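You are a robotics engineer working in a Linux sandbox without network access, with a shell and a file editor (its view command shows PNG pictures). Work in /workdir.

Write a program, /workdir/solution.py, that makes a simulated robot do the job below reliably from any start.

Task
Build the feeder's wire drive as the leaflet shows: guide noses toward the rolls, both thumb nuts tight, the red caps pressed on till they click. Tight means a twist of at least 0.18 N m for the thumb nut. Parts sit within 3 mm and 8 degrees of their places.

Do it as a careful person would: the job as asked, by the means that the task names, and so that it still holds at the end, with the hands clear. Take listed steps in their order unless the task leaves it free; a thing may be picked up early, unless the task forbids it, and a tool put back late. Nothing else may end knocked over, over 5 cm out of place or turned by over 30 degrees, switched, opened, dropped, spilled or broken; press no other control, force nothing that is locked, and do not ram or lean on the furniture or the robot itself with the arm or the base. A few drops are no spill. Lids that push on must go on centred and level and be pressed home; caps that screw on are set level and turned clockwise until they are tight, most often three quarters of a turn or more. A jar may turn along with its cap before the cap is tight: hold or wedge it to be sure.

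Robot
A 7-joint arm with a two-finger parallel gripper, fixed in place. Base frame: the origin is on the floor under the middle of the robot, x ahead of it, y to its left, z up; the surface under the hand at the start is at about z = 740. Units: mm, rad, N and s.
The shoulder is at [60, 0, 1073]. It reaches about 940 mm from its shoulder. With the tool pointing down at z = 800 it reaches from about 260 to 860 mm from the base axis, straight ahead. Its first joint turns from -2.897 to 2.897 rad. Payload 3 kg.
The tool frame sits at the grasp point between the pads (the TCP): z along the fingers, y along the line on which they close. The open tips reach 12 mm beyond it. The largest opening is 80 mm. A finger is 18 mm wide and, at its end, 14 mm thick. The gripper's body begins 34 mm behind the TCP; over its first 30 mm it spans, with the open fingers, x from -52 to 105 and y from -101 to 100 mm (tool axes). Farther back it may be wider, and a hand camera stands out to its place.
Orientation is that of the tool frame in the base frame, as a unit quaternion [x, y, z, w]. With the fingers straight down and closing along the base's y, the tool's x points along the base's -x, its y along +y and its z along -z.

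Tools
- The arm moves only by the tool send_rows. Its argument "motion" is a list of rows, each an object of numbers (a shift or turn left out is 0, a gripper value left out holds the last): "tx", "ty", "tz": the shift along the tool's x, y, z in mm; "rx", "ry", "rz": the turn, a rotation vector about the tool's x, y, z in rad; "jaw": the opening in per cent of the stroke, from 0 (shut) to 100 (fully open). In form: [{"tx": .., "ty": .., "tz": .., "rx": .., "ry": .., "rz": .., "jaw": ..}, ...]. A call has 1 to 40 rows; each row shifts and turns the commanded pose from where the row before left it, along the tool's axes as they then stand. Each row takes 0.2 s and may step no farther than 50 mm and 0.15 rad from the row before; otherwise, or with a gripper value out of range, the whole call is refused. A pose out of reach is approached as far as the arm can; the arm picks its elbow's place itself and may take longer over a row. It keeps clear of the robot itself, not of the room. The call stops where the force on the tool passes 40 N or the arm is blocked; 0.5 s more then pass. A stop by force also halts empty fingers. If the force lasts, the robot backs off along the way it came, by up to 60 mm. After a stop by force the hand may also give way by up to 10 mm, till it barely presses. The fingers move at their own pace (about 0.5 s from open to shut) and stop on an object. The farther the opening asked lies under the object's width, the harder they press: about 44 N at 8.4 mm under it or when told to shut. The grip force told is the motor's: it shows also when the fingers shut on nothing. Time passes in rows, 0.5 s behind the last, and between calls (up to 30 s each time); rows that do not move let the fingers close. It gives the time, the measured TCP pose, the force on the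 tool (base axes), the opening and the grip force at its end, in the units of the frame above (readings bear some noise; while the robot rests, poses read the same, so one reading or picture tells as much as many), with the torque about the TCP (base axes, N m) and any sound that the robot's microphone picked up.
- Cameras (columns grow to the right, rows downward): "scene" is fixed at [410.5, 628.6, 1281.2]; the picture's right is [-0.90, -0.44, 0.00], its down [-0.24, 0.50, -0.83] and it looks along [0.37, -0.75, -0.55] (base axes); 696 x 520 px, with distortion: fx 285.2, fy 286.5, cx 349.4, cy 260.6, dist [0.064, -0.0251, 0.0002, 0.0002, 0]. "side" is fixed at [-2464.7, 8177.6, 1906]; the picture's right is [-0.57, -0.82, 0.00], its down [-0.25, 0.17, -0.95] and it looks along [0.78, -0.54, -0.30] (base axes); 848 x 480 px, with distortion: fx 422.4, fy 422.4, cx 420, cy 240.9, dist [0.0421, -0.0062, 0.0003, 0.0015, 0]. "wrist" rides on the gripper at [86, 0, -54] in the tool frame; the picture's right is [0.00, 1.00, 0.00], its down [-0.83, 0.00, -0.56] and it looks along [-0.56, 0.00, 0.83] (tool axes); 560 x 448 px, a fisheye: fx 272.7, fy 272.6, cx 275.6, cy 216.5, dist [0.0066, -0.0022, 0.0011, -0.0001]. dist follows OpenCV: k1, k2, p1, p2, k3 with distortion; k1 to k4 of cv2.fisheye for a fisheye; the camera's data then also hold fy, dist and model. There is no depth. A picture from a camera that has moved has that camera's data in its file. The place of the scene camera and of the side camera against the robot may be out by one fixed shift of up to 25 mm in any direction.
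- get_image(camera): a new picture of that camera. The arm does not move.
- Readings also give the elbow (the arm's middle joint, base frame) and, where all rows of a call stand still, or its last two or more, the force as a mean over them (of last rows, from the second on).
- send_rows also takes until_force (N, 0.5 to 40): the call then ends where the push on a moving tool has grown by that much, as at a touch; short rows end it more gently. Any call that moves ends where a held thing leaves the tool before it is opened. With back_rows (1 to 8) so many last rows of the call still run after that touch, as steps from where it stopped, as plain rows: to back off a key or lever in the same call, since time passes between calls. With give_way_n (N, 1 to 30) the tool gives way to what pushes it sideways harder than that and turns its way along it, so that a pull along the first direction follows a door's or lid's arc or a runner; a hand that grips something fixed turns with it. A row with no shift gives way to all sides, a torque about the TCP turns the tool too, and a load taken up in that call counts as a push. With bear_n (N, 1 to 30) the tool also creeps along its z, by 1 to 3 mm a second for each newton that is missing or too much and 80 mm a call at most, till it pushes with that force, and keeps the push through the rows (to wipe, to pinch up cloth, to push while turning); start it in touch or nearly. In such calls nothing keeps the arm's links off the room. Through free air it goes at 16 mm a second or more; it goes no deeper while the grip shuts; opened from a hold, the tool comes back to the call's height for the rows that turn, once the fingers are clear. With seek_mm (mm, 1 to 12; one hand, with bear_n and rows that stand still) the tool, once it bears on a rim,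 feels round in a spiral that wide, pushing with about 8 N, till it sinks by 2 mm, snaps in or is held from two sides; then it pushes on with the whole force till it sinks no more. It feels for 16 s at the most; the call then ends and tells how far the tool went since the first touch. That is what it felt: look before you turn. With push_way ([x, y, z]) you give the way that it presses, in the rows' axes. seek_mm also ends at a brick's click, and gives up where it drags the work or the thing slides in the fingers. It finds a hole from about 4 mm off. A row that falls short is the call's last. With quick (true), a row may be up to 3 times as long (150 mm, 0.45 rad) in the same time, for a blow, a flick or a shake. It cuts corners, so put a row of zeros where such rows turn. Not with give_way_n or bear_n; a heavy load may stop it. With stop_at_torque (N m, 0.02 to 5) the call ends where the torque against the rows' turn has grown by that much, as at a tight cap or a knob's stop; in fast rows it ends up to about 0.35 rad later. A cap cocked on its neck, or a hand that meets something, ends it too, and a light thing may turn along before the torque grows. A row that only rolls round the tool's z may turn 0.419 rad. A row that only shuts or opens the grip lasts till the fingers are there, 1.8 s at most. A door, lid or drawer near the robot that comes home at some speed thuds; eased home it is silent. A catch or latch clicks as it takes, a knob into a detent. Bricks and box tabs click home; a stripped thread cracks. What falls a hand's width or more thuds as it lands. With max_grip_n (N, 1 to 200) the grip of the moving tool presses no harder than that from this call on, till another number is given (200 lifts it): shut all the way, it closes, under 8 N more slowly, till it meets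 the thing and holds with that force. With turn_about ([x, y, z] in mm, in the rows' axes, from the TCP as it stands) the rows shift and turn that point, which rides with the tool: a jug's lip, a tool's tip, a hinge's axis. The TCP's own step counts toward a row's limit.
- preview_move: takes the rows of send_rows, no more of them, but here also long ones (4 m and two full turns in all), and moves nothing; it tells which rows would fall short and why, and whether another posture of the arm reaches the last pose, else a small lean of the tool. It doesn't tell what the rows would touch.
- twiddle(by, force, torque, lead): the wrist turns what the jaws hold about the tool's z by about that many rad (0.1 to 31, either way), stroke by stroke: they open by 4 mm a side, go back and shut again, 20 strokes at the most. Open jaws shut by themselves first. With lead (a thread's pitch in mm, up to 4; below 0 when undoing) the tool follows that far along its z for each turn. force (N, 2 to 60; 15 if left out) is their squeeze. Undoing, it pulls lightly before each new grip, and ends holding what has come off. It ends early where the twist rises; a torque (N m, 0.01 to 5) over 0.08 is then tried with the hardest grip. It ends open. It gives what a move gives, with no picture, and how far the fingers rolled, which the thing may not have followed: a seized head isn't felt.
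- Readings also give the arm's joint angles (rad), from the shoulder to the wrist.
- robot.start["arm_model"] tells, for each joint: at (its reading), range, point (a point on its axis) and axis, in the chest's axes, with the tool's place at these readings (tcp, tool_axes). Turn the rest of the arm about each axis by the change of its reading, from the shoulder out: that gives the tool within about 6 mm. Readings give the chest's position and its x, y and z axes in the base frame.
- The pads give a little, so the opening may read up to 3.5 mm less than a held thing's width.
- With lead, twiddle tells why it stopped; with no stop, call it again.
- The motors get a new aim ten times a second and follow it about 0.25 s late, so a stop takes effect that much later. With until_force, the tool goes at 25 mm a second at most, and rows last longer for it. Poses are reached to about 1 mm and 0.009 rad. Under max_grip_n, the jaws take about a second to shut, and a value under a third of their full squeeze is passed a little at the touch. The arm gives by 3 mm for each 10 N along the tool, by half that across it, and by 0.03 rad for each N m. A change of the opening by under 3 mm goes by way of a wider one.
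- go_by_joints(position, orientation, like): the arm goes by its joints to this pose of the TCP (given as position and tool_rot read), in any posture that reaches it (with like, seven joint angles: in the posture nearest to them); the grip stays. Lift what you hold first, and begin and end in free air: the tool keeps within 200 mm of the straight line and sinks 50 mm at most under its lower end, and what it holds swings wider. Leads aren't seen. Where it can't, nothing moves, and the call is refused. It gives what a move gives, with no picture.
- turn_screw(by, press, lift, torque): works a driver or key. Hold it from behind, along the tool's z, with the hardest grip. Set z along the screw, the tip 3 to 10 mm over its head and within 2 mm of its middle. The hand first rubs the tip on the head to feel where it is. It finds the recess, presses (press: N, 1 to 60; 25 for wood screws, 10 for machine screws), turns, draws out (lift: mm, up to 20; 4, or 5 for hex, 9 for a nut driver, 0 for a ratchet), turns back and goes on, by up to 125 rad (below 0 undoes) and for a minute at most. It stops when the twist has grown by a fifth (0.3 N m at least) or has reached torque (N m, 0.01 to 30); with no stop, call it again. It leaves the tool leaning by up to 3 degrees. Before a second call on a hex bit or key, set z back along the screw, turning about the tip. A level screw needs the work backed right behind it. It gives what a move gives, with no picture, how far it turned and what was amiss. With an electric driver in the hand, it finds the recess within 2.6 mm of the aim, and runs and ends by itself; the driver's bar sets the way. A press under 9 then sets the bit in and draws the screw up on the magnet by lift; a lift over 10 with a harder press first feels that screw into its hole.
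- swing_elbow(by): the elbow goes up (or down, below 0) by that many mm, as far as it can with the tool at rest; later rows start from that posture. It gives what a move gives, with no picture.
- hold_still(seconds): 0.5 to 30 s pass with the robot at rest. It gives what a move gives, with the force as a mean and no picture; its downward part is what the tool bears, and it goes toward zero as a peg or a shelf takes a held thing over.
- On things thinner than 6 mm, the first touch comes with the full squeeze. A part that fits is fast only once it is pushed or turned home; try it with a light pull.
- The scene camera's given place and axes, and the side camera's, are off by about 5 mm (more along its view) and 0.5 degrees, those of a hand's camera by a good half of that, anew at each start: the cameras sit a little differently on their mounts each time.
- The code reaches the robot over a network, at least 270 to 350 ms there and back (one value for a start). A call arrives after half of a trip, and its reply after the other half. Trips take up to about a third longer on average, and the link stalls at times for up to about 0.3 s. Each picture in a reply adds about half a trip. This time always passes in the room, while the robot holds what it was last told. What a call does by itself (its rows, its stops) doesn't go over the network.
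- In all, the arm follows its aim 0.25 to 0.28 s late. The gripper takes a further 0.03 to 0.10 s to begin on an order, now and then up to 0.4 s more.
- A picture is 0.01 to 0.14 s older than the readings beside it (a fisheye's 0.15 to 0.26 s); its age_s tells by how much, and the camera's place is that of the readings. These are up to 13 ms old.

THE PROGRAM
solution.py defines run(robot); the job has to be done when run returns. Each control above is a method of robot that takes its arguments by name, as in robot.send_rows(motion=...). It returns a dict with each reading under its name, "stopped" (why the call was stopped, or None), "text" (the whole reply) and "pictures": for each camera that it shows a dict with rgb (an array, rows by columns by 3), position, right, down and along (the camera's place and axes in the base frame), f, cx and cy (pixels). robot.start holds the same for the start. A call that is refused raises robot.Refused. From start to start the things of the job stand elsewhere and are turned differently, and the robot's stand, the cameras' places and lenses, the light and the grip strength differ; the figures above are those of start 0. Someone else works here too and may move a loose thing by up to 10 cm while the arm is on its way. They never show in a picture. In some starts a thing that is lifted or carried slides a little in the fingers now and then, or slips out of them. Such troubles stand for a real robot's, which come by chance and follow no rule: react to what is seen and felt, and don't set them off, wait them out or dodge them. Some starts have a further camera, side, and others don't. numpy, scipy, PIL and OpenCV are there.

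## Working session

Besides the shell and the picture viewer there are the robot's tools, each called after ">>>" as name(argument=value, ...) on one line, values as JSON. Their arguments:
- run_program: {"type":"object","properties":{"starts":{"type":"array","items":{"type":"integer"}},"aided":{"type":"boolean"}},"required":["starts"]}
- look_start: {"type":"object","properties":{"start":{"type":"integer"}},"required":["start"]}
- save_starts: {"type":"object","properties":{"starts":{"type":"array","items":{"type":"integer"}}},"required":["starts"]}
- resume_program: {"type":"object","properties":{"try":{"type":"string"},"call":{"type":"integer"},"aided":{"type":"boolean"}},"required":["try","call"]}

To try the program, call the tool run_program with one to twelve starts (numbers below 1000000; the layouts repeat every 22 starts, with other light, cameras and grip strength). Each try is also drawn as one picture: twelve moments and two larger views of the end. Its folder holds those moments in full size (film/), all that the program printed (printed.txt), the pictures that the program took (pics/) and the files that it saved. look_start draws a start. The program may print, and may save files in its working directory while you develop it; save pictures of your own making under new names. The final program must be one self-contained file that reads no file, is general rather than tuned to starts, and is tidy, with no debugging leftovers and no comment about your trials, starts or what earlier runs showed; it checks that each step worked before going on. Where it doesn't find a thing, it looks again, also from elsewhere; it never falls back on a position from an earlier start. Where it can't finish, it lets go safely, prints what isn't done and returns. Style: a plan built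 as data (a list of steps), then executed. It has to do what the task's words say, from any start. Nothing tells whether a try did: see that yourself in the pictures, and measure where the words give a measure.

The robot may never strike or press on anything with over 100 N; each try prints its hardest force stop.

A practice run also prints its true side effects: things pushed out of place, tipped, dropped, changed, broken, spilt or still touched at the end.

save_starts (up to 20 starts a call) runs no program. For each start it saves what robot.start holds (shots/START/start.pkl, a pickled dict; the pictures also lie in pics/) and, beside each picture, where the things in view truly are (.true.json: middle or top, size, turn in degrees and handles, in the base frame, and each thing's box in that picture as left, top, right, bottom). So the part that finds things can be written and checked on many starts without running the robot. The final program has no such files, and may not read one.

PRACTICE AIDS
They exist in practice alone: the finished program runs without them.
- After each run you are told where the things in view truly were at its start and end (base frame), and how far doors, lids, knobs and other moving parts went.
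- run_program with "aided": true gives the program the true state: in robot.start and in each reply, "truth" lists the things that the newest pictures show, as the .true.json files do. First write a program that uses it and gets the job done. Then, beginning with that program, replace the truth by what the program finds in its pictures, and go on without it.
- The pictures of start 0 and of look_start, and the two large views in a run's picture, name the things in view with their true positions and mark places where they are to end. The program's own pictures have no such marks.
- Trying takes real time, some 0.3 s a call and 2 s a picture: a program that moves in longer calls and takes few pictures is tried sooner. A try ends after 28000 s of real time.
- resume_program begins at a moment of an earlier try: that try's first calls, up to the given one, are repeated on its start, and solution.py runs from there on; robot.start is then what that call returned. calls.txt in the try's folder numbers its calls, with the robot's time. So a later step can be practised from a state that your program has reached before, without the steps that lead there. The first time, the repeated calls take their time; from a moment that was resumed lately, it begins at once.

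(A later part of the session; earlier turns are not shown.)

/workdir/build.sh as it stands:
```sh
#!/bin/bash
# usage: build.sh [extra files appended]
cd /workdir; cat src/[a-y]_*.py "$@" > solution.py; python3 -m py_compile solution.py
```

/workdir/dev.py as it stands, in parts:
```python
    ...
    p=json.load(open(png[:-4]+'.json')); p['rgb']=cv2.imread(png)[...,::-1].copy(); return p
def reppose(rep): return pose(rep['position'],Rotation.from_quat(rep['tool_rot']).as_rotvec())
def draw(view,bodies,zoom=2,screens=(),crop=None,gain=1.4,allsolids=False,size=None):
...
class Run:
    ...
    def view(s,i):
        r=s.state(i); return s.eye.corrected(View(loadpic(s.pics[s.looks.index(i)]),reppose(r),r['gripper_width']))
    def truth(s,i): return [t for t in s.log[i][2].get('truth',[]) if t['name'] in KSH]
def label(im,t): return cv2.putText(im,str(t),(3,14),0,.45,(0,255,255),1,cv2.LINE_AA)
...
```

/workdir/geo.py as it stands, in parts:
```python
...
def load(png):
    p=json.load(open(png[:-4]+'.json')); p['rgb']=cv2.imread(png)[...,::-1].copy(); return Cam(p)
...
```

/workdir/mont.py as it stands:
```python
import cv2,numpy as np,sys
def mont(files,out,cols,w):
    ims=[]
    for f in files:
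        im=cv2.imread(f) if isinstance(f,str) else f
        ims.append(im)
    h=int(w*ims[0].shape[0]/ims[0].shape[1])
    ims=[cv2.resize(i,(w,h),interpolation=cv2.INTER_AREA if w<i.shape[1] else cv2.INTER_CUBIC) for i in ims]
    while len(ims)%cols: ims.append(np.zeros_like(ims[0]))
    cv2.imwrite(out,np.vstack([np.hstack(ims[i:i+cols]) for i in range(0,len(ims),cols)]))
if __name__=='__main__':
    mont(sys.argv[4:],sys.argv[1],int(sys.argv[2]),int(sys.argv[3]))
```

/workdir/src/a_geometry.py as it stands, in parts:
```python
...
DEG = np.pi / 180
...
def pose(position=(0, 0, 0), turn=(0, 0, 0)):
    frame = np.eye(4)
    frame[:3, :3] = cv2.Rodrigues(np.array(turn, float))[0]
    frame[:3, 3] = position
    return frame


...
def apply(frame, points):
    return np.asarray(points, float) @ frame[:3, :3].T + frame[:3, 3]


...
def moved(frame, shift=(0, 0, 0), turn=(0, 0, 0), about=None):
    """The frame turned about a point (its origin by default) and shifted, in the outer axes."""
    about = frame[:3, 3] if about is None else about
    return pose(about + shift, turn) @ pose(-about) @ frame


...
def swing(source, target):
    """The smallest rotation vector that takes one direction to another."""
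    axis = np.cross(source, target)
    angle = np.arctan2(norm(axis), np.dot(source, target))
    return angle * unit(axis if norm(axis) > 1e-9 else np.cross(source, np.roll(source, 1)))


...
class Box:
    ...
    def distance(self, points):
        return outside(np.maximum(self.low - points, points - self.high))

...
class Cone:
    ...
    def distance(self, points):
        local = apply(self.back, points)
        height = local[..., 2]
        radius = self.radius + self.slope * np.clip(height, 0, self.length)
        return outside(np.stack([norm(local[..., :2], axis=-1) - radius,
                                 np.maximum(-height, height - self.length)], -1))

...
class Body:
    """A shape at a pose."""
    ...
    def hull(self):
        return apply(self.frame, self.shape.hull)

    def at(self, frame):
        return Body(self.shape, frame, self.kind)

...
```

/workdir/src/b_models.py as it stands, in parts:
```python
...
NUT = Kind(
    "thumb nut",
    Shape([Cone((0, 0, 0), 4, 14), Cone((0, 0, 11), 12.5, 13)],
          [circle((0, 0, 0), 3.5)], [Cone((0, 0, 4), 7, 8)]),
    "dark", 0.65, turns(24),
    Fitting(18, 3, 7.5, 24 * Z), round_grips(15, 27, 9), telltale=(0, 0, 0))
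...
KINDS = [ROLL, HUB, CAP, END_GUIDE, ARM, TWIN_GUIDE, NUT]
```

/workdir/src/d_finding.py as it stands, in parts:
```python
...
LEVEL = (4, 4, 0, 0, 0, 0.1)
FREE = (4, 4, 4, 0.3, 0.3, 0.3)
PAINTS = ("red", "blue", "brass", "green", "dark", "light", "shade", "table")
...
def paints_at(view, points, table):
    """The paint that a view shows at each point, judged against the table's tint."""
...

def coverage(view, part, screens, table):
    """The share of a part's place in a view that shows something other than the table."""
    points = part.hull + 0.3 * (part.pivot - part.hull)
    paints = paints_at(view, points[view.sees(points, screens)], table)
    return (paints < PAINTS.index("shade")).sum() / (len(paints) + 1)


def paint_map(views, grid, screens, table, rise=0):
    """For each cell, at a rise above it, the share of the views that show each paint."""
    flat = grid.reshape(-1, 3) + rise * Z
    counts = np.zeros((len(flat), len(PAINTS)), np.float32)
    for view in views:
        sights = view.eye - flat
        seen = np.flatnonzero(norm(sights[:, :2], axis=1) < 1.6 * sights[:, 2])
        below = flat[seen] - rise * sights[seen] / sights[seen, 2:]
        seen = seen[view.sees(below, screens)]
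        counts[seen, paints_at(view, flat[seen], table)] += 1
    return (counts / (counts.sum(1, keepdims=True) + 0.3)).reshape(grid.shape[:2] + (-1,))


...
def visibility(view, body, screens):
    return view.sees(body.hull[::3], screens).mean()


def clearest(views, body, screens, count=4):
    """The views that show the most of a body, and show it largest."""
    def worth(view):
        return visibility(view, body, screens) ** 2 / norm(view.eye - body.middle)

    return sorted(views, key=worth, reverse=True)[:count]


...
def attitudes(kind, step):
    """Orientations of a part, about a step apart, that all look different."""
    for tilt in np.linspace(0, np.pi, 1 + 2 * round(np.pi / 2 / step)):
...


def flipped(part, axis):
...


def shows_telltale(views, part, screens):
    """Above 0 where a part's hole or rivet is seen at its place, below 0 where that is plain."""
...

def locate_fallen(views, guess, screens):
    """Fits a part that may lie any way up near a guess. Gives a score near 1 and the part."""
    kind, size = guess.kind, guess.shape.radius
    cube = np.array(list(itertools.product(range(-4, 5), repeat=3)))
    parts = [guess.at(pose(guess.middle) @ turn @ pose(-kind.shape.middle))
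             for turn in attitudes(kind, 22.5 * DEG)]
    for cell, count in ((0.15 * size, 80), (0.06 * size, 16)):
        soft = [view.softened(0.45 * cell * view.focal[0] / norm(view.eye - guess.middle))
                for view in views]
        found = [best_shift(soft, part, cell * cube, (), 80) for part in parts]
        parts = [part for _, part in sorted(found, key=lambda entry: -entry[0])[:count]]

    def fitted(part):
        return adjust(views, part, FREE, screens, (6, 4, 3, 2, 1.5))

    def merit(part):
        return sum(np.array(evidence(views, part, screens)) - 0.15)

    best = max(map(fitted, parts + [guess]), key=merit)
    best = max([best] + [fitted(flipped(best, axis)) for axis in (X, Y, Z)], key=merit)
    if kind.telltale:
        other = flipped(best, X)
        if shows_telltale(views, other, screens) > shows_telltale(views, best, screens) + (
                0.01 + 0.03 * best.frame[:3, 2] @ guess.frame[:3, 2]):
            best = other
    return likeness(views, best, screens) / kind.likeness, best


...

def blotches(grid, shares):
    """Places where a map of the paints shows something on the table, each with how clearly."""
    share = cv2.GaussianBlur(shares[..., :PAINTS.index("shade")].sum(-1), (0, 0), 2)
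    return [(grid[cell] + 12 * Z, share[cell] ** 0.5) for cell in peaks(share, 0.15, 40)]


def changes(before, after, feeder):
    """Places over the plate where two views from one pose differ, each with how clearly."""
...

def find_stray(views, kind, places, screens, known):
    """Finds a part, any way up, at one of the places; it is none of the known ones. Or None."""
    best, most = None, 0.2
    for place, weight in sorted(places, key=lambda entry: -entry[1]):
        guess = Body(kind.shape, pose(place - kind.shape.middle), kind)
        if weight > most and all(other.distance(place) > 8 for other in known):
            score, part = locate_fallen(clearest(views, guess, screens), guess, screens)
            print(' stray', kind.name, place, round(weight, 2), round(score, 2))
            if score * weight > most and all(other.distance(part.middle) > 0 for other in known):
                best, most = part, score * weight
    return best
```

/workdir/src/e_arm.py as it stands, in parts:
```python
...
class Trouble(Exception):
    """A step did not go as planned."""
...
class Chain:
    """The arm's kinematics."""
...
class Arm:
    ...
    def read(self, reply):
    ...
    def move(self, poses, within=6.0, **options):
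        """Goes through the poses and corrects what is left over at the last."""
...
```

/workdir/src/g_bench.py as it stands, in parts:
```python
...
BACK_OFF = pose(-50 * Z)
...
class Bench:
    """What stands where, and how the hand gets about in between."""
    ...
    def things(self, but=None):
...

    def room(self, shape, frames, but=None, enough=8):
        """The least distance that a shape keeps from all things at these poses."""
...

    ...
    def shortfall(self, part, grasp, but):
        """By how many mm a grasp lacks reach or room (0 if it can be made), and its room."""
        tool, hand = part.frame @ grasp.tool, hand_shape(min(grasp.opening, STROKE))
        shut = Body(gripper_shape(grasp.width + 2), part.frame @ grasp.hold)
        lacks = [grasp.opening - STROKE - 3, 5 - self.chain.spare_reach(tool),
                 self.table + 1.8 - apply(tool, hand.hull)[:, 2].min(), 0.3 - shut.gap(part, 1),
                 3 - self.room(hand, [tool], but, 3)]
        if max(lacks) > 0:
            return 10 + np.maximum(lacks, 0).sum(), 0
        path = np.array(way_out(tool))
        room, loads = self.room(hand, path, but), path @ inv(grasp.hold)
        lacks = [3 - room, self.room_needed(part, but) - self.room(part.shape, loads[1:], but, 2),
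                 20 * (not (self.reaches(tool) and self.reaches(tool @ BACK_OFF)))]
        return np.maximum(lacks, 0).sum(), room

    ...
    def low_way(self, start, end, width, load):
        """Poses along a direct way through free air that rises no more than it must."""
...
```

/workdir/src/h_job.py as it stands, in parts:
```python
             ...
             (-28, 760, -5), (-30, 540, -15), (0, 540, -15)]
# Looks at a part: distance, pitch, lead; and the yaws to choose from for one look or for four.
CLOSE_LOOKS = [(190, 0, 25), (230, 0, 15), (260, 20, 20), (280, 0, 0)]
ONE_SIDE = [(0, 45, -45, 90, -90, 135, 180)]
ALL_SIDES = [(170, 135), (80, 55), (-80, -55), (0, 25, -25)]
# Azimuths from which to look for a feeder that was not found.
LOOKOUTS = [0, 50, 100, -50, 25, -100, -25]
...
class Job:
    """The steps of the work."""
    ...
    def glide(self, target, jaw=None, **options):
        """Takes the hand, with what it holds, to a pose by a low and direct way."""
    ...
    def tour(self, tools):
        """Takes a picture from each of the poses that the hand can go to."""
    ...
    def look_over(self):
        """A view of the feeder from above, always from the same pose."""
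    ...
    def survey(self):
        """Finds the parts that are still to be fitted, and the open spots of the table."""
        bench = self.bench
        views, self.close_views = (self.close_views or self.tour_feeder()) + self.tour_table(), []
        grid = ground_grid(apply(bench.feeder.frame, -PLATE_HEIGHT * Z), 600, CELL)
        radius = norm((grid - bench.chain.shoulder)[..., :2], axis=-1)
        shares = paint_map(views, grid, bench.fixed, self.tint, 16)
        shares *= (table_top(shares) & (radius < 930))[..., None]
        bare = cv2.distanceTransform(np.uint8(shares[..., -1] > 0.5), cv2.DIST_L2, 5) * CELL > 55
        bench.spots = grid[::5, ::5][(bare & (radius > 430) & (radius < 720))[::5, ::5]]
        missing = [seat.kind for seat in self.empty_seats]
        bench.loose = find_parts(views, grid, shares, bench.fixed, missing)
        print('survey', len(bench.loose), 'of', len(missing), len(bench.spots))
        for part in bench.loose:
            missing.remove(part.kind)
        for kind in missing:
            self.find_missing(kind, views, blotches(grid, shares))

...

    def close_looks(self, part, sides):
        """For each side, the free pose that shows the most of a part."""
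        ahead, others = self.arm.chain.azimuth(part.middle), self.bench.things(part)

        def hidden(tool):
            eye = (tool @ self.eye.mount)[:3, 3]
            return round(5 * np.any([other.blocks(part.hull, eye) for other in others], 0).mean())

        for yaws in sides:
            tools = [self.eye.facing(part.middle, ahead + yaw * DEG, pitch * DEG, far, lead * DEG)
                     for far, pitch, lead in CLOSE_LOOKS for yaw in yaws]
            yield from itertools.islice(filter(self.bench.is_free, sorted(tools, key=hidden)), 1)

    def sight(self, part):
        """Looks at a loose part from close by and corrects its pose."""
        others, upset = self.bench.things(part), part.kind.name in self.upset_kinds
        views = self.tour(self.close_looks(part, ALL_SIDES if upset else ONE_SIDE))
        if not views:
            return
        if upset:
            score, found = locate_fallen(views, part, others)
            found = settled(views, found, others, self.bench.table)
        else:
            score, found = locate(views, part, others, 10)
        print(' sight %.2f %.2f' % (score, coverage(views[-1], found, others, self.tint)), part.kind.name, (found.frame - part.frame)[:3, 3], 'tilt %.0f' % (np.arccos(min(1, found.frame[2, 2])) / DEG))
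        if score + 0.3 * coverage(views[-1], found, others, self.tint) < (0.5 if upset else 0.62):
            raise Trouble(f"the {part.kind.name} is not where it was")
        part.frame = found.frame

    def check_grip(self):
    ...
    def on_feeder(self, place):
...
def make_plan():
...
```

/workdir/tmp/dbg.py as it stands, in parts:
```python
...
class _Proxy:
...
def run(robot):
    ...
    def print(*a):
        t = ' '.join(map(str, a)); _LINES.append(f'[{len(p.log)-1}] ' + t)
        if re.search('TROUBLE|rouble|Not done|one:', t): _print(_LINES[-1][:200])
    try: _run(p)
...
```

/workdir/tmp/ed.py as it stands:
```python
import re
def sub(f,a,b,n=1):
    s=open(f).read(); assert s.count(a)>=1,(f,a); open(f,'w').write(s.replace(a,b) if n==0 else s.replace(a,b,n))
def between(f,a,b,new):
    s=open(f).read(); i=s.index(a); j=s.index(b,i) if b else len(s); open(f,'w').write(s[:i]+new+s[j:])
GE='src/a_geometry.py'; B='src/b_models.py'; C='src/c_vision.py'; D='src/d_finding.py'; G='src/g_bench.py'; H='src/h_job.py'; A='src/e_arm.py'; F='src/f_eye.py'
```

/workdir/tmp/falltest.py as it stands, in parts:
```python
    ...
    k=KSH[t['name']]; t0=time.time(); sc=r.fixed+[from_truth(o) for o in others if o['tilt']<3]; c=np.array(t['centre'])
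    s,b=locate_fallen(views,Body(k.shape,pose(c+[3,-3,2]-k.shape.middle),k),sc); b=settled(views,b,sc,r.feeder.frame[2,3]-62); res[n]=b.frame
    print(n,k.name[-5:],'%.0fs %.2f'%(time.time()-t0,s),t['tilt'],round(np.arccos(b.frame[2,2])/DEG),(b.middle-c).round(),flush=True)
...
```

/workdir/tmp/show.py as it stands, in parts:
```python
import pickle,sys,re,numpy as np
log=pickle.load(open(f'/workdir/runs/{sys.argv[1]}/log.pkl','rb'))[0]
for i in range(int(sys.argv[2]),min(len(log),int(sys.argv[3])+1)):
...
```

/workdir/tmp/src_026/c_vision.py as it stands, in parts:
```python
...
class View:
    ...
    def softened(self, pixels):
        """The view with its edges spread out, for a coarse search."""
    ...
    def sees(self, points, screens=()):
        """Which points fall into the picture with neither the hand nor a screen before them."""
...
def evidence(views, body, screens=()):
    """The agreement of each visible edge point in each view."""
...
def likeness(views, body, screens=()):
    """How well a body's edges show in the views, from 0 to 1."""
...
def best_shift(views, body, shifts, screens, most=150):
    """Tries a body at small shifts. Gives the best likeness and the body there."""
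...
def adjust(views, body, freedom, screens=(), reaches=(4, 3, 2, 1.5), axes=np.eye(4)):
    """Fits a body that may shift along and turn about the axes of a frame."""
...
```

>>> run_program(starts=[10,11,12,13], aided=true)

```text
start 10: the program ran to its end; ended at 2068 s after 851 calls; force stops 0; side effects: none; picture: runs/027_start10/film.png
truly, at the start (base frame, mm): roll hub middle [722.0, 461.0, 750.0], turned -64.0 degrees; drive roll middle [777.0, 218.0, 747.0], turned 24.0 degrees; end guide middle [370.0, 45.0, 753.0], turned 140.0 degrees; pressure arm middle [823.0, -232.0, 754.0], turned 15.0 degrees; roll hub middle [436.0, 299.0, 750.0], turned 48.0 degrees; drive roll middle [797.0, 299.0, 747.0], turned 118.0 degrees; end guide middle [831.0, -151.0, 753.0], turned 101.0 degrees; pressure arm middle [626.0, -117.0, 754.0], turned -7.0 degrees; twin guide middle [499.0, 132.0, 753.0], turned -33.0 degrees; thumb nut middle [799.0, 85.0, 752.0], turned 17.0 degrees; keeper cap middle [752.0, -10.0, 749.0], turned -11.0 degrees; thumb nut middle [685.0, 318.0, 752.0], turned 10.0 degrees; keeper cap middle [547.0, -128.0, 749.0], turned -78.0 degrees
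truly, at the end (base frame, mm): roll hub middle [620.0, 136.0, 816.0], turned -90.0 degrees; drive roll middle [621.0, 64.0, 819.0], turned 69.0 degrees; end guide middle [640.0, 171.0, 815.0], turned -90.0 degrees; pressure arm middle [667.0, 136.0, 816.0], turned -90.0 degrees; drive roll middle [621.0, 136.0, 819.0], turned 93.0 degrees; end guide middle [641.0, 29.0, 815.0], turned 90.0 degrees; pressure arm middle [668.0, 64.0, 816.0], turned -90.0 degrees; twin guide middle [640.0, 101.0, 815.0], turned 91.0 degrees; thumb nut middle [619.0, 64.0, 838.0], turned 11.0 degrees; keeper cap middle [685.0, 44.0, 840.0], turned 3.0 degrees; thumb nut middle [619.0, 136.0, 838.0], turned -27.0 degrees; keeper cap middle [663.0, 109.0, 811.0], turned 117.0 degrees; leaflet middle [961.0, 141.0, 873.0], turned -92.0 degrees
[142] Trouble at 'put the left roll on its hub': the hand did not arrive (stopped in row 9: the held thing left the tool; the commanded pose is now the measured one)
[201] Trouble at 'put the left roll on its hub': injected 7/16
[352] Trouble at 'set the right end guide into its pocket': injected 13/15
[485] Trouble at 'put the left pressure arm on its pins': the hand did not arrive (stopped in row 24: the held thing left the tool; the commanded pose is now the measured one)
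[602] Trouble at 'press the left red cap on': injected 13/18
[641] Trouble at 'press the left red cap on': the hand has no room at the keeper cap
[675] Trouble at 'press the left red cap on': the hand has no room at the keeper cap
[711] Trouble at 'press the left red cap on': the hand has no room at the keeper cap
[747] Trouble at 'press the left red cap on': the hand has no room at the keeper cap
[781] Trouble at 'press the left red cap on': the hand has no room at the keeper cap
[815] Trouble at 'press the left red cap on': the hand has no room at the keeper cap
[851] Trouble at 'press the left red cap on': the hand has no room at the keeper cap
[851] Not done: press the left red cap on; take the hand clear

start 11: the program ran to its end; ended at 1569 s after 665 calls; force stops 1, the hardest at 40 N; side effects: none; picture: runs/027_start11/film.png
truly, at the start (base frame, mm): roll hub middle [743.0, 13.0, 750.0], turned 127.0 degrees; drive roll middle [581.0, 266.0, 747.0], turned -126.0 degrees; end guide middle [752.0, -419.0, 753.0], turned -60.0 degrees; pressure arm middle [512.0, -259.0, 754.0], turned 176.0 degrees; roll hub middle [562.0, 8.0, 750.0], turned -22.0 degrees; drive roll middle [730.0, 183.0, 747.0], turned -54.0 degrees; end guide middle [762.0, -117.0, 753.0], turned -108.0 degrees; pressure arm middle [533.0, -100.0, 754.0], turned -170.0 degrees; twin guide middle [659.0, -286.0, 753.0], turned 52.0 degrees; thumb nut middle [806.0, -65.0, 752.0], turned 104.0 degrees; keeper cap middle [711.0, -289.0, 749.0], turned -9.0 degrees; thumb nut middle [423.0, 51.0, 752.0], turned -80.0 degrees; keeper cap middle [442.0, -122.0, 749.0], turned 16.0 degrees
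truly, at the end (base frame, mm): roll hub middle [620.0, 36.0, 816.0], turned 90.0 degrees; drive roll middle [620.0, 36.0, 819.0], turned -161.0 degrees; end guide middle [752.0, -419.0, 753.0], turned -60.0 degrees; pressure arm middle [512.0, -259.0, 754.0], turned 176.0 degrees; roll hub middle [620.0, -36.0, 816.0], turned 1.0 degrees; drive roll middle [620.0, -36.0, 819.0], turned 46.0 degrees; end guide middle [586.0, -339.0, 753.0], turned -108.0 degrees; pressure arm middle [411.0, -259.0, 754.0], turned -170.0 degrees; twin guide middle [659.0, -286.0, 753.0], turned 52.0 degrees; thumb nut middle [661.0, -18.0, 816.0], turned 10.0 degrees; keeper cap middle [711.0, -289.0, 749.0], turned -9.0 degrees; thumb nut middle [423.0, 51.0, 752.0], turned -80.0 degrees; keeper cap middle [442.0, -122.0, 749.0], turned 16.0 degrees; leaflet middle [942.0, 20.0, 873.0], turned -90.0 degrees
[102] Trouble at 'put the right hub on its shaft': injected 1/17
[212] Trouble at 'put the right roll on its hub': injected 5/15
[319] Trouble at 'screw the right thumb nut tight': injected 10/12
[369] Trouble at 'screw the right thumb nut tight': the fingers missed the thumb nut
[415] Trouble at 'screw the right thumb nut tight': the fingers missed the thumb nut
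[465] Trouble at 'screw the right thumb nut tight': the fingers missed the thumb nut
[514] Trouble at 'screw the right thumb nut tight': the fingers missed the thumb nut
[564] Trouble at 'screw the right thumb nut tight': the fingers missed the thumb nut
[613] Trouble at 'screw the right thumb nut tight': the fingers missed the thumb nut
[664] Trouble at 'screw the right thumb nut tight': the fingers missed the thumb nut
[665] Not done: screw the right thumb nut tight; take the hand clear; screw the left thumb nut tight; set the twin guide into its pocket; set the right end guide into its pocket; set the left end guid

start 12: the program ran to its end; ended at 2278 s after 964 calls; force stops 0; side effects: none; picture: runs/027_start12/film.png
truly, at the start (base frame, mm): roll hub middle [502.0, 297.0, 750.0], turned -41.0 degrees; drive roll middle [695.0, 409.0, 747.0], turned -106.0 degrees; end guide middle [565.0, 75.0, 753.0], turned -109.0 degrees; pressure arm middle [709.0, -305.0, 754.0], turned -16.0 degrees; roll hub middle [496.0, 192.0, 750.0], turned 42.0 degrees; drive roll middle [417.0, 238.0, 747.0], turned -171.0 degrees; end guide middle [672.0, -108.0, 753.0], turned 163.0 degrees; pressure arm middle [755.0, -73.0, 754.0], turned -74.0 degrees; twin guide middle [557.0, -41.0, 753.0], turned -80.0 degrees; thumb nut middle [787.0, 260.0, 752.0], turned -162.0 degrees; keeper cap middle [622.0, -103.0, 749.0], turned -85.0 degrees; thumb nut middle [785.0, 99.0, 752.0], turned -20.0 degrees; keeper cap middle [786.0, -144.0, 749.0], turned 123.0 degrees
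truly, at the end (base frame, mm): roll hub middle [620.0, 136.0, 816.0], turned -90.0 degrees; drive roll middle [620.0, 64.0, 819.0], turned -114.0 degrees; end guide middle [640.0, 29.0, 815.0], turned 90.0 degrees; pressure arm middle [668.0, 136.0, 816.0], turned -90.0 degrees; roll hub middle [620.0, 64.0, 816.0], turned -1.0 degrees; drive roll middle [620.0, 136.0, 819.0], turned 173.0 degrees; end guide middle [640.0, 172.0, 815.0], turned -90.0 degrees; pressure arm middle [668.0, 64.0, 816.0], turned -90.0 degrees; twin guide middle [640.0, 101.0, 815.0], turned 90.0 degrees; thumb nut middle [619.0, 64.0, 838.0], turned -151.0 degrees; keeper cap middle [662.0, -27.0, 753.0], turned -102.0 degrees; thumb nut middle [619.0, 136.0, 838.0], turned -8.0 degrees; keeper cap middle [685.0, 44.0, 840.0], turned 138.0 degrees; leaflet middle [927.0, 23.0, 873.0], turned -90.0 degrees; mug middle [980.0, 570.0, 787.0], turned -60.0 degrees
[44] Trouble at 'bring hemmed-in parts into the open': the fingers missed the end guide
[142] Trouble at 'put the right hub on its shaft': the roll hub is not where it was
[185] Trouble at 'put the right hub on its shaft': injected 1/12
[297] Trouble at 'put the right roll on its hub': injected 5/20
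[410] Trouble at 'screw the right thumb nut tight': injected 3/15
[615] Trouble at 'put the left pressure arm on its pins': injected 10/22
[702] Trouble at 'press the left red cap on': injected 7/16
[733] Trouble at 'press the left red cap on': the hand has no room at the keeper cap
[774] Trouble at 'press the left red cap on': the fingers missed the keeper cap
[813] Trouble at 'press the left red cap on': the hand has no room at the keeper cap
[855] Trouble at 'press the left red cap on': the fingers missed the keeper cap
[899] Trouble at 'press the left red cap on': the fingers missed the keeper cap
[936] Trouble at 'press the left red cap on': the hand has no room at the keeper cap
[964] Trouble at 'press the left red cap on': the hand has no room at the keeper cap
[964] Not done: press the left red cap on; take the hand clear

start 13: the program ran to its end; ended at 1987 s after 789 calls; force stops 0; side effects: none; picture: runs/027_start13/film.png
truly, at the start (base frame, mm): roll hub middle [831.0, 366.0, 750.0], turned 110.0 degrees; drive roll middle [762.0, 276.0, 747.0], turned 101.0 degrees; end guide middle [786.0, -178.0, 753.0], turned 9.0 degrees; pressure arm middle [552.0, -36.0, 754.0], turned 129.0 degrees; roll hub middle [523.0, 362.0, 750.0], turned 51.0 degrees; drive roll middle [642.0, 265.0, 747.0], turned 155.0 degrees; end guide middle [862.0, -167.0, 753.0], turned 82.0 degrees; pressure arm middle [658.0, -196.0, 754.0], turned -44.0 degrees; twin guide middle [433.0, -189.0, 753.0], turned -79.0 degrees; thumb nut middle [809.0, 136.0, 752.0], turned 56.0 degrees; keeper cap middle [634.0, -389.0, 749.0], turned 68.0 degrees; thumb nut middle [752.0, 161.0, 752.0], turned 43.0 degrees; keeper cap middle [433.0, -23.0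, 749.0], turned -154.0 degrees
truly, at the end (base frame, mm): end guide middle [564.0, -443.0, 747.0], turned -14.0 degrees; end guide middle [862.0, -167.0, 753.0], turned 82.0 degrees; pressure arm middle [655.0, -270.0, 754.0], turned -43.0 degrees; twin guide middle [433.0, -189.0, 753.0], turned -79.0 degrees; keeper cap middle [634.0, -389.0, 749.0], turned 68.0 degrees; thumb nut middle [809.0, -162.0, 754.0], turned 69.0 degrees; keeper cap middle [433.0, -23.0, 749.0], turned -154.0 degrees; insulating tape middle [990.0, -450.0, 749.0], turned -90.0 degrees
[111] Trouble at 'put the left hub on its shaft': injected 2/18
[187] Trouble at 'put the right roll on its hub': the hand did not arrive (stopped in row 12: the held thing left the tool; the commanded pose is now the measured one)
[245] Trouble at 'put the right roll on its hub': injected 8/17
[386] Trouble at 'screw the left thumb nut tight': injected 3/12
[438] Trouble at 'screw the left thumb nut tight': the fingers missed the thumb nut
[519] Trouble at 'screw the left thumb nut tight': the fingers missed the thumb nut
[574] Trouble at 'screw the left thumb nut tight': the fingers missed the thumb nut
[629] Trouble at 'screw the left thumb nut tight': the fingers missed the thumb nut
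[681] Trouble at 'screw the left thumb nut tight': the hand did not arrive (stopped in row 11: the force on the tool changed by as much as was asked; the commanded pose now lies on the row's line, as 
[733] Trouble at 'screw the left thumb nut tight': the hand did not arrive (stopped in row 10: the force on the tool changed by as much as was asked; the commanded pose now lies on the row's line, as 
[788] Trouble at 'screw the left thumb nut tight': the fingers missed the thumb nut
[789] Not done: screw the left thumb nut tight; take the hand clear; set the twin guide into its pocket; set the right end guide into its pocket; set the left end guide into its pocket; put the right
```

```bash
cd /workdir; rng(){ awk -v a=$2 -v b=$3 '{n=substr($1,2)+0; if(n>=a&&n<=b)print}' runs/$1/dbg.txt | grep -v stray | cut -c1-130; echo; }; rng 027_start11 319 416; rng 027_start12 702 860; rng 027_start13 386 682; python3 tmp/show.py 027_start11 363 370 | cut -c1-200; grep -n "passes\|40 N" runs/027_start11/calls.txt | head -3 | cut -c1-200
```

```text
[319] Trouble at 'screw the right thumb nut tight': injected 10/12
[352] survey 8 of 9 378
[362]  sight 0.80 0.83 thumb nut [0.3 1.4 0.1] tilt 165
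[362]  bring out 28.346350992208226 [ 0.7  0.3  0.7  0.1 -0.2  0. ]
[364]  pre 0.23 0.48 [-3.5 -2.4]
[369] Trouble at 'screw the right thumb nut tight': the fingers missed the thumb nut
[398] survey 8 of 9 355
[408]  sight 0.91 0.79 thumb nut [ 0.5  1.3 -0.2] tilt 168
[408]  bring out 28.76735754322028 [-1.   0.5 -0.9 -0.1  0.7  0.1]
[410]  pre 1.10 0.49 [-3.6  0. ]
[415] Trouble at 'screw the right thumb nut tight': the fingers missed the thumb nut

[702] Trouble at 'press the left red cap on': injected 7/16
[729] survey 0 of 1 427
[733]  sight 1.03 0.00 keeper cap [ 1.6 -1.5 -8.3] tilt 80
[733]  bring out 100 None
[733] Trouble at 'press the left red cap on': the hand has no room at the keeper cap
[758] survey 0 of 1 427
[768]  sight 0.83 0.80 keeper cap [-1.4 -0.7  3.3] tilt 56
[768]  bring out 5.587431004851453 [-1.  -0.  -0.1  0.  -0.4  0.9]
[770]  pre 0.91 0.00 [-4.2 -1.7]
[774] Trouble at 'press the left red cap on': the fingers missed the keeper cap
[803] survey 0 of 1 391
[813]  sight 0.63 0.92 keeper cap [-2.  -5.8 11. ] tilt 73
[813]  bring out 100 None
[813] Trouble at 'press the left red cap on': the hand has no room at the keeper cap
[839] survey 0 of 1 396
[849]  sight 1.11 0.93 keeper cap [ 8.3  0.8 21. ] tilt 113
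[849]  bring out 23.487004631999486 [ 0.2  0.2  0.6 -0.1 -0.2  1. ]
[851]  pre 0.26 0.24 [ 1.4 -3.6]
[855] Trouble at 'press the left red cap on': the fingers missed the keeper cap

[386] Trouble at 'screw the left thumb nut tight': injected 3/12
[415] survey 7 of 8 366
[432]  sight 0.40 0.84 thumb nut [-0.7  0.7  0.9] tilt 91
[432]  bring out 16.432136437207497 [-0.3  0.  -0.1  0.   0.1  0.5]
[434]  pre 0.57 1.00 [0.4 0.6]
[438] Trouble at 'screw the left thumb nut tight': the fingers missed the thumb nut
[467] survey 6 of 8 354
[486]  sight 0.43 0.99 thumb nut [-0.4  2.9 -4.5] tilt 11
[486]  bring out 1.7115303838783116 [-0.2  0.   0.1  0.  -0.   0.6]
[488]  pre 0.30 1.00 [ 1.3 -0.7]
[512]  sight 0.42 0.92 thumb nut [ -5.5  -1.8 -11.5] tilt 15
[512]  bring out 2.077180858627821 [-0.3  0.  -0.   0.  -0.   0.8]
[514]  pre 0.23 1.00 [-4.1  2.6]
[519] Trouble at 'screw the left thumb nut tight': the fingers missed the thumb nut
[548] survey 6 of 8 359
[567]  sight 0.41 0.91 thumb nut [ -3.6  -9.  -32.3] tilt 16
[567]  bring out 1.9788554195032646 [-0.3  0.   0.   0.   0.   0.8]
[569]  pre 0.24 1.00 [-0.7  4.1]
[574] Trouble at 'screw the left thumb nut tight': the fingers missed the thumb nut
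[603] survey 6 of 8 370
[622]  sight 0.52 0.92 thumb nut [ -3.1 -10.8 -30.9] tilt 10
[622]  bring out 0.9526845517376414 [-0.2 -0.  -0.1 -0.1  0.   0.3]
[624]  pre 0.15 1.00 [1.3 2.1]
[629] Trouble at 'screw the left thumb nut tight': the fingers missed the thumb nut
[659] survey 6 of 8 426
[678]  sight 0.48 0.89 thumb nut [-4.5 11.8 -7. ] tilt 6
[678]  bring out 1.503967343672154 [-0.   0.   0.   0.   0.   0.6]
[680]  pre 0.23 1.00 [-0.1  0.3]
[681] Trouble at 'screw the left thumb nut tight': the hand did not arrive (stopped in row 11: the force on the tool changed by as

363 763.6 send_r move/send/call {'motion': 9} [583.7, 38.2, 865.8] [0.0, -0.7, 0.5] 48.1  
364 None get_im bring_out/take/look {} None None None  
365 767.3 send_r move/send/call {'motion': 11, 'until_force': 8} [614.9, 36.5, 827.1] [-0.3, 0.2, -0.7] 48.1  
366 768.4 send_r move/send/call {'motion': 1, 'until_force': 8} [613.0, 36.8, 826.3] [0.5, -0.4, -0.2] 48.1  
367 769.5 send_r move/send/call {'motion': 1, 'until_force': 8} [614.0, 35.9, 825.3] [0.8, -0.7, -0.2] 48.1  
368 771.2 send_r rest/send/call {'motion': 3} [614.1, 35.8, 826.1] [-0.3, 0.4, 3.4] 38.7  
369 772.7 send_r rest/send/call {'motion': 3} [613.7, 35.7, 824.8] [-1.0, 0.1, 0.7] 47.6  
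370 774.4 send_r back_off/send/call {'motion': 4} [584.6, 37.7, 865.4] [0.7, 0.4, 0.0] 47.6  
```

```bash
cd /workdir && cat > tmp/t5.py <<'E'
exec(open('/workdir/dev.py').read())
import sys
ims=[]
for a in sys.argv[1:]:
    name,i,kn=a.split(':'); r=Run(name); i=int(i); idx=[j for j in r.looks if j<=i][-3:]
    v=r.view(idx[-1]); aim=apply(v.frame,(0,0,170))
    t=min([t for j in idx for t in r.truth(j) if kn in t['name']],key=lambda t:norm(t['centre']-aim)); c=np.array(t['centre'])
    print(a,apply(inv(r.feeder.frame),c).round(),t['tilt'])
    for j in idx: ims.append(label(draw(r.view(j),[],crop=(c,60),size=200,gain=1.9),f'{name[9:]}:{j}'))
mont(ims,'tmp/v.png',6,200)
E
python3 tmp/t5.py 027_start10:641:cap 027_start11:369:nut 027_start12:774:cap 027_start13:438:nut 027_start13:574:nut 027_start13:733:nut
```

```text
027_start10:641:cap [16.  9.  9.] 180
027_start11:369:nut [ 14. -18.  14.] 91
027_start12:774:cap [ 38. -56.  38.] 0
027_start13:438:nut [ 162. -163.  -48.] 91
027_start13:574:nut [ 163. -162.  -48.] 91
027_start13:733:nut [ 163. -162.  -48.] 91
```

View /workdir/tmp/v.png

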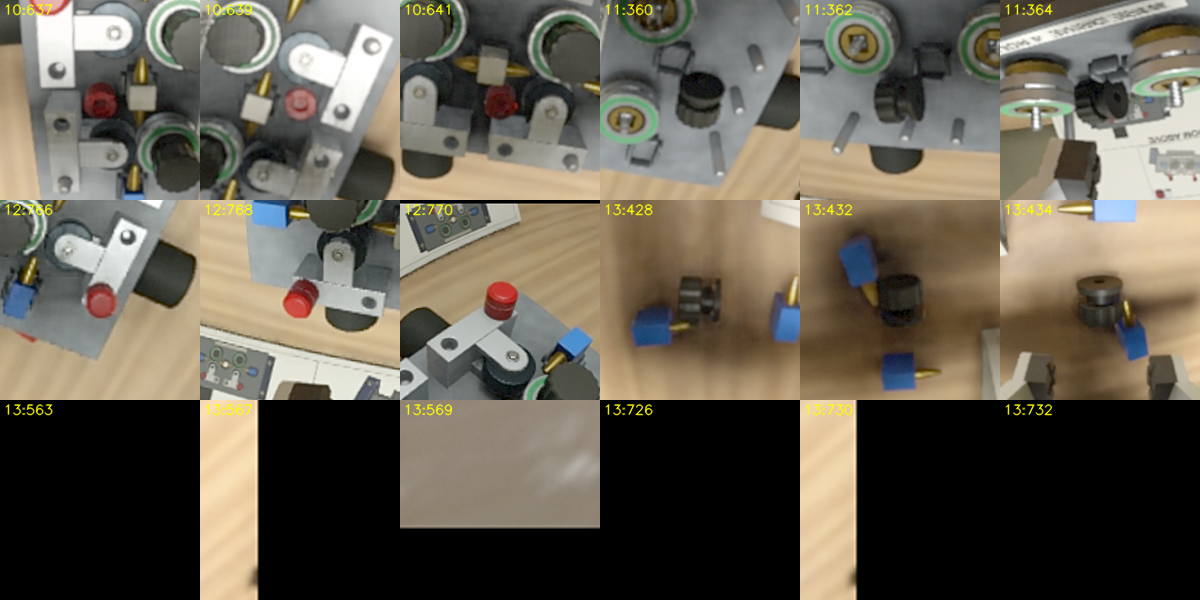

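```bash
cd /workdir && cat > tmp/slips.py <<'E'
exec(open('/workdir/dev.py').read())
import sys
for f in sorted(glob.glob(f'runs/{sys.argv[1]}/log.pkl')):
    log=pickle.load(open(f,'rb'))[0]
    for i,l in enumerate(log):
        if 'left the tool' in str(l[2].get('stopped')) and l[3]:
            k=l[3][0]; p0=np.array(log[i-1][2]['position']); p1=np.array(l[2]['position'])
            old=[t['centre'] for m in log[:i] for t in m[2].get('truth',[]) if t['name']==k and norm((t['centre']-p0)[:2])>25]
            new=[t for m in log[i+1:i+40] for t in m[2].get('truth',[]) if t['name']==k and all(norm(np.subtract(t['centre'],o))>3 for o in old)]
            print(f[5:16],i,k,'hand',(p1-p0).round(),'dt %.1f'%(l[2]['time']-log[i-1][2]['time']),new and ((new[0]['centre']-p0).round(),new[0]['tilt']),'thud' in l[2]['text'])
E
python3 tmp/slips.py '02[2367]*'; grep -h "force on the tool passed\|passe" runs/027_start11/*.txt | head -2 | cut -c1-200; python3 - <<'E'
import pickle,numpy as np
log=pickle.load(open('/workdir/runs/027_start11/log.pkl','rb'))[0]
for i,l in enumerate(log):
    s=str(l[2].get('stopped'))
    if s!='None' and 'as much as' not in s and 'sank' not in s: print(i,l[4][-40:],s[:150])
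E
```

```text
663 ch/bring_out/take/shut_on/rest/send/call stopped in row 1: the force on the tool passed its limit at 40 N (the readings are from after the stop); the commanded pose is now the measured oneTraceback (most recent call last):
  File "/workdir/tmp/slips.py", line 7, in <module>
    k=l[3][0]; p0=np.array(log[i-1][2]['position']); p1=np.array(l[2]['position'])
                           ~~~~~~~~~~~^^^^^^^^^^^^
KeyError: 'position'
```

```bash
cd /workdir && sed -i "s/k=l\[3\]\[0\]; p0=np.array(log\[i-1\]\[2\]\['position'\])/k=l[3][0]; j=max(j for j in range(i) if not log[j][3]); p0=np.array(log[j][2]['position'])/; s/log\[i-1\]\[2\]\['time'\]/log[j][2]['time']/" tmp/slips.py; python3 tmp/slips.py '02[2367]*'
```

```text
022_start8/ 68 roll hub hand [ 0.  0. 50.] dt 4.0 (array([ -0.,  -1., -10.]), 0) False
022_start8/ 338 end guide hand [  0.   0. 143.] dt 5.8 (array([  8.,   5., -10.]), 0) False
026_start7/ 71 roll hub hand [-36. -36. 112.] dt 2.4 (array([-1., -3., -9.]), 0) False
026_start7/ 168 drive roll hand [-20. -49.  55.] dt 2.4 (array([ 6., -0., -7.]), 0) False
026_start7/ 345 pressure arm hand [46. 77. 98.] dt 2.5 (array([  4.,   2., -14.]), 0) False
026_start9/ 72 roll hub hand [ 83. -61.  74.] dt 2.6 (array([ 6.,  3., -8.]), 0) False
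027_start10 142 drive roll hand [ -8. -91.  54.] dt 2.7 (array([-0.,  1., -7.]), 0) False
027_start10 485 pressure arm hand [-74. 192.  74.] dt 5.8 (array([-44., 160., -15.]), 0) False
027_start13 187 drive roll hand [ -66. -146.   95.] dt 3.4 (array([-36., -38.,  -7.]), 0) False
027_start13 242 drive roll hand [-22. -59.  62.] dt 2.6 (array([ 0.,  4., -8.]), 0) False
```

```bash
cd /workdir && python3 tmp/show.py 027_start13 435 439 | cut -c1-150; awk '{n=substr($1,2)+0; if(n>=415&&n<=470)print}' runs/027_start13/dbg.txt | grep stray | cut -c1-80 | head -24
cat > tmp/t6.py <<'E'
exec(open('/workdir/dev.py').read())
r=Run('027_start13'); idx=[j for j in r.looks if j<=432][-4:]; vs=[r.view(j) for j in idx]
t=[t for t in r.truth(432) if 'nut' in t['name'] and t['tilt']>50][0]; c=np.array(t['centre']); print(t)
s,b=locate_fallen(vs,Body(NUT.shape,pose(c-NUT.shape.middle),NUT),r.fixed)
mont([draw(v,[b],crop=(c,35),size=200,gain=1.9) for v in vs+[r.view(434)]],'tmp/v.png',5,200)
E
python3 tmp/t6.py
```

```text
435 1054.4 send_r move/send/call {'motion': 10, 'until_force': 8} [802.6, -163.8, 763.8] [0.4, -0.9, 1.2] 43.9  
436 1055.5 send_r move/send/call {'motion': 1, 'until_force': 8} [803.8, -163.3, 764.0] [-0.2, -0.5, -0.7] 43.9  
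437 1061.7 send_r rest/send/call {'motion': 3} [804.4, -162.9, 765.8] [-0.8, 0.6, 2.8] 30.8  
438 1063.4 send_r rest/send/call {'motion': 3} [804.0, -163.2, 763.9] [-0.2, -0.4, -0.3] 43.8  
439 1065.1 send_r back_off/send/call {'motion': 4} [792.1, -148.5, 809.0] [0.2, 0.0, -1.4] 43.8  
[417]  stray thumb nut [ 947.  -119.9  751.9] 0.73 0.53
[417]  stray thumb nut [620.1  36.2 841.7] 0.7 0.72
[417]  stray thumb nut [ 807.  -163.9  751.9] 0.7 0.84
[417]  stray thumb nut [707.3 117.9 813.9] 0.6 0.23
[417]  stray thumb nut [700.3 112.6 824.8] 0.6 0.13
[417]  stray thumb nut [693.4 107.2 835.7] 0.6 0.17
[469]  stray thumb nut [ 767.  -175.9  751.9] 0.91 0.92
{'name': 'thumb nut', 'centre': [808.0, -163.0, 754.0], 'size': [28.0, 28.0, 24.0], 'yaw': 80.0, 'tilt': 91, 'foot_top_z': [737.0, 770.0]}
```

View /workdir/tmp/v.png

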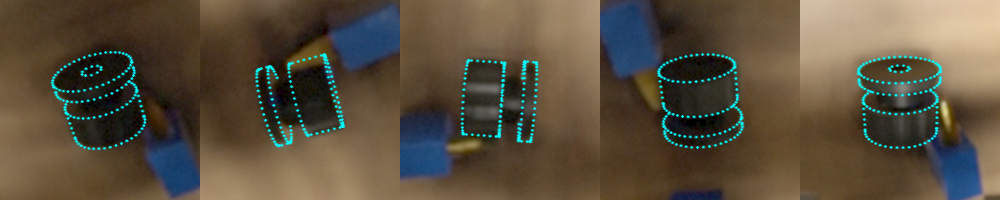

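```bash
cd /workdir && python3 - <<'E'
exec(open('tmp/ed.py').read())
between(D,'def coverage','def paint_map','''def coverage(views, part, screens, table, paints=PAINTS[:-2]):
    """The share of a part's place in the views that shows one of the paints."""
    points = part.hull + 0.3 * (part.pivot - part.hull)
    seen = [PAINTS[paint] in paints for view in views
            for paint in paints_at(view, points[view.sees(points, screens)], table)]
    return sum(seen) / (len(seen) + 1)


''')
between(D,'def locate_fallen','def blotches','''def locate_fallen(views, guess, screens, floor):
    """Fits a part that may lie any way up near a guess. Gives a score near 1 and the part."""
    kind, size = guess.kind, guess.shape.radius
    shown = np.array([visibility(view, guess, screens) for view in views])
    clear = list(itertools.compress(views, shown >= 0.6 * shown.max()))
    cube = np.array(list(itertools.product(range(-4, 5), repeat=3)))
    parts = [guess.at(pose(guess.middle) @ turn @ pose(-kind.shape.middle))
             for turn in attitudes(kind, 22.5 * DEG)]
    for cell, count in ((0.15 * size, 120), (0.06 * size, 16)):
        soft = [view.softened(0.45 * cell * view.focal[0] / norm(view.eye - guess.middle))
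                for view in clear]
        found = [best_shift(soft, part, cell * cube, (), 80) for part in parts]
        parts = [part for _, part in sorted(found, key=lambda entry: -entry[0])[:count]]

    def fitted(part):
        return adjust(views, part, FREE, screens, (6, 4, 3, 2, 1.5))

    def soundness(part):
        gaps = [part.hull[:, 2] - floor] + [screen.distance(part.hull) for screen in screens]
        return max(0, 1 - 4 * np.mean(np.min(gaps, 0) < -2.5))

    def merit(part):
        scores = evidence(views, part, screens)
        return soundness(part) * sum(scores) - 0.12 * len(scores)

    best = max(map(fitted, parts + [guess]), key=merit)
    best = max([best] + [fitted(flipped(best, axis)) for axis in (X, Y, Z)], key=merit)
    if kind.telltale:
        other, doubt = flipped(best, X), 0.01 + 0.03 * best.frame[:3, 2] @ guess.frame[:3, 2]
        if shows_telltale(views, other, screens) > shows_telltale(views, best, screens) + doubt:
            best = other
    best = settled(views, best, screens, floor)
    return soundness(best) * likeness(views, best, screens) / kind.likeness, best


def settled(views, part, screens, floor):
    """A fitted part, set upright where it can only be standing."""
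    on_table = abs(part.frame[2, 3] - floor) < 2.5
    tilt = swing(part.frame[:3, 2], Z)
    if norm(tilt) > (15 if on_table else 4) * DEG:
        return part
    frame = moved(part.frame, turn=tilt, about=part.middle)
    frame = moved(frame, on_table * (floor - frame[2, 3]) * Z)
    return adjust(views, part.at(frame), LEVEL, screens, (2, 1.5))


''')
between(D,'def find_stray',None,'')
s=open(D).read(); open(D,'w').write(s.rstrip()+'\n')
between(H,'        for kind in missing:','    def close_looks','''        for kind in sorted(missing, key=KINDS.index):
            places = blotches(grid, shares) + changes(self.overview, self.look_over(), bench.feeder)
            bench.loose.append(self.find_stray(kind, views, places))
            self.upset_kinds.add(kind.name)

    def find_stray(self, kind, views, places):
        """Finds a part that has tipped over, or lies on the feeder, at the likeliest place."""
        bench, best, most = self.bench, None, 0.12
        known = bench.loose + [part for part in bench.fixed if part.kind is kind]
        for place, weight in sorted(places, key=lambda entry: -entry[1]):
            if weight > most and all(other.distance(place) > 8 for other in known):
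                guess = Body(kind.shape, pose(place - kind.shape.middle), kind)
                near = clearest(views, guess, bench.things())
                score, part = locate_fallen(near, guess, bench.things(), bench.table)
                paint = coverage(near, part, bench.things(), self.tint, [kind.paint])
                merit = weight * score * min(1, 0.3 + 2 * paint)
                print(' stray', kind.name, place, '%.2f %.2f %.2f' % (weight, score, paint))
                if merit > most and all(other.distance(part.middle) > 0 for other in known):
                    best, most = part, merit
        if best is None:
            raise Trouble(f"one {kind.name} was not found")
        return best

''')
between(H,'# Looks at a part:','# Azimuths from','''# Looks at a part: distance, pitch, lead; and the yaws to choose from for one look or for four.
CLOSE_LOOKS = [(190, 0, 25), (230, 0, 15), (260, 20, 20), (280, 0, 0)]
ONE_SIDE = [(0, 45, -45, 90, -90, 135, 180)]
ALL_SIDES = [(170, 135), (80, 55, 110), (-80, -55, -110), (0, 25, -25)]
''')
between(H,'            score, found = locate_fallen(views, part, others)','        else:','''            score, found = locate_fallen(views, part, others, self.bench.table)
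''')
sub(H,'coverage(views[-1], found','coverage(views, found',0)
sub(G,'''                 3 - self.room(hand, [tool], but, 3)]''','''                 3 - self.room(hand, [tool], but, 3), 1 - self.room(shut.shape, [tool], but, 1)]''')
E
sed -i 's/,k),sc); b=settled(views,b,sc,r.feeder.frame\[2,3\]-62)/,k),sc,r.feeder.frame[2,3]-62)/' tmp/falltest.py; python3 tmp/falltest.py | awk '{printf "%s; ", $0}'
cat > tmp/straytest.py <<'E'
# replays a logged survey offline: straytest.py RUN CALL(last call of the survey)
exec(open('/workdir/dev.py').read())
import sys
for a in sys.argv[1:]:
    name,i=a.split(':'); i=int(i); r=Run(name); j=i
    while 'survey' in r.log[j-1][4]: j-=1
    k=i
    while 'survey' in r.log[k+1][4]: k+=1
    job=Job.__new__(Job); job.tint=r.tint; job.upset_kinds=set(); b=job.bench=Bench(Chain(r.log[0][2]),r.feeder); b.fixed=list(r.fixed)
    seats=[s for st in make_plan() for s in st.arguments]; n=sum('stand_clear' in r.log[q][4] for q in r.looks if q<j)
    job.empty_seats=seats[n:]; b.fixed+=[job.on_feeder(s) for s in seats[:n]]
    job.overview=r.view(max(q for q in r.looks if q<j and 'look_over' in r.log[q][4] and 'survey' not in r.log[q][4]))
    job.close_views=[r.view(q) for q in r.looks if j<=q<=i and 'look_over' not in r.log[q][4]]; job.tour_table=lambda:[]
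    job.look_over=lambda:r.view(min(q for q in r.looks if q>=j and 'look_over' in r.log[q][4]))
    _p=print; print=lambda *a:None
    try: job.survey()
    except Trouble as e: _p(e)
    print=_p; tr=[t for q in range(j,k+1) for t in r.truth(q)]
    for p in b.loose:
        t=min([t for t in tr if t['name']==p.kind.name],key=lambda t:norm(t['centre']-p.middle))
        if p.kind.name in job.upset_kinds or norm(t['centre']-p.middle)>4: print(a,p.kind.name,(p.middle-t['centre']).round(),t['tilt'],round(np.arccos(min(1,p.frame[2,2]))/DEG))
E
echo; python3 tmp/straytest.py 027_start11:352 027_start11:398 027_start12:729 027_start12:758 027_start12:803 027_start13:415 027_start13:467 027_start13:548 027_start13:603
```

```text
0 b nut 3s 0.27 91 92 [ 0. -0. -1.]; 1 b nut 3s 0.74 0 0 [-0.  0. -1.]; 2 guide 5s 1.08 90 89 [ 0. -0. -0.]; 3 e arm 14s 0.30 42 174 [ 13. -45.  -5.]; 4 r cap 2s 1.00 0 0 [ 0. -1. -1.]; 5 r cap 2s 0.43 66 62 [ 1. -1.  0.]; 6 b nut 2s 0.57 180 179 [-0.  0.  1.]; 
027_start11:352 thumb nut [ 1.  0. -0.] 0 0
027_start11:352 thumb nut [14. -4.  2.] 91 137
027_start11:398 thumb nut [ 1.  0. -0.] 0 0
027_start11:398 thumb nut [-0. -0.  2.] 91 49
027_start12:729 keeper cap [289. 184. -82.] 0 105
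027_start12:758 keeper cap [ 0.  2. -1.] 90 152
027_start12:803 keeper cap [ 1.  1. -2.] 90 147
027_start13:415 thumb nut [ 0. -0. -2.] 91 94
027_start13:467 end guide [ 0.  0. -0.] 0 0
027_start13:467 end guide [-1. -0. -0.] 90 91
027_start13:467 thumb nut [ 0. -1. -2.] 91 93
027_start13:548 end guide [-0.  0. -0.] 0 0
027_start13:548 end guide [-1. -1. -2.] 90 89
027_start13:548 thumb nut [ 0. -0. -2.] 91 94
027_start13:603 end guide [ 0.  0. -0.] 0 0
027_start13:603 end guide [-0. -1. -2.] 90 89
027_start13:603 thumb nut [ 1. -1. -2.] 91 92/workdir/tmp/falltest.py:8: RuntimeWarning: invalid value encountered in arccos
  print(n,k.name[-5:],'%.0fs %.2f'%(time.time()-t0,s),t['tilt'],round(np.arccos(b.frame[2,2])/DEG),(b.middle-c).round(),flush=True)
Traceback (most recent call last):
  File "/workdir/tmp/falltest.py", line 8, in <module>
    print(n,k.name[-5:],'%.0fs %.2f'%(time.time()-t0,s),t['tilt'],round(np.arccos(b.frame[2,2])/DEG),(b.middle-c).round(),flush=True)
                                                                  ~~~~~^^^^^^^^^^^^^^^^^^^^^^^^^^^^^
ValueError: cannot convert float NaN to integer
```

```bash
cd /workdir && python3 - <<'E'
exec(open('tmp/ed.py').read())
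between(H,'    def glide','    def tour(','''    def glide(self, target, jaw=None):
        """Takes the hand, with what it holds, to a pose by a low and direct way."""
        arm = self.arm
        start = arm.tool @ BACK_OFF if self.held else arm.tool
        way = self.bench.low_way(start, target, max(arm.width, jaw or 0), self.held)
        arm.move(way, jaw=jaw)
        self.check_grip()

''')
E
sed -i 's/np.arccos(b.frame\[2,2\])/np.arccos(min(1,b.frame[2,2]))/' tmp/falltest.py
sed -i "s/_print(_LINES\[-1\]\[:200\])/_print(re.sub(\"Trouble at '.*?': |the hand did not arrive .stopped in |; the commanded.*\", '', _LINES[-1])[:110])/" tmp/dbg.py
./build.sh tmp/inject.py tmp/dbg.py
```

```text
(no output)
```

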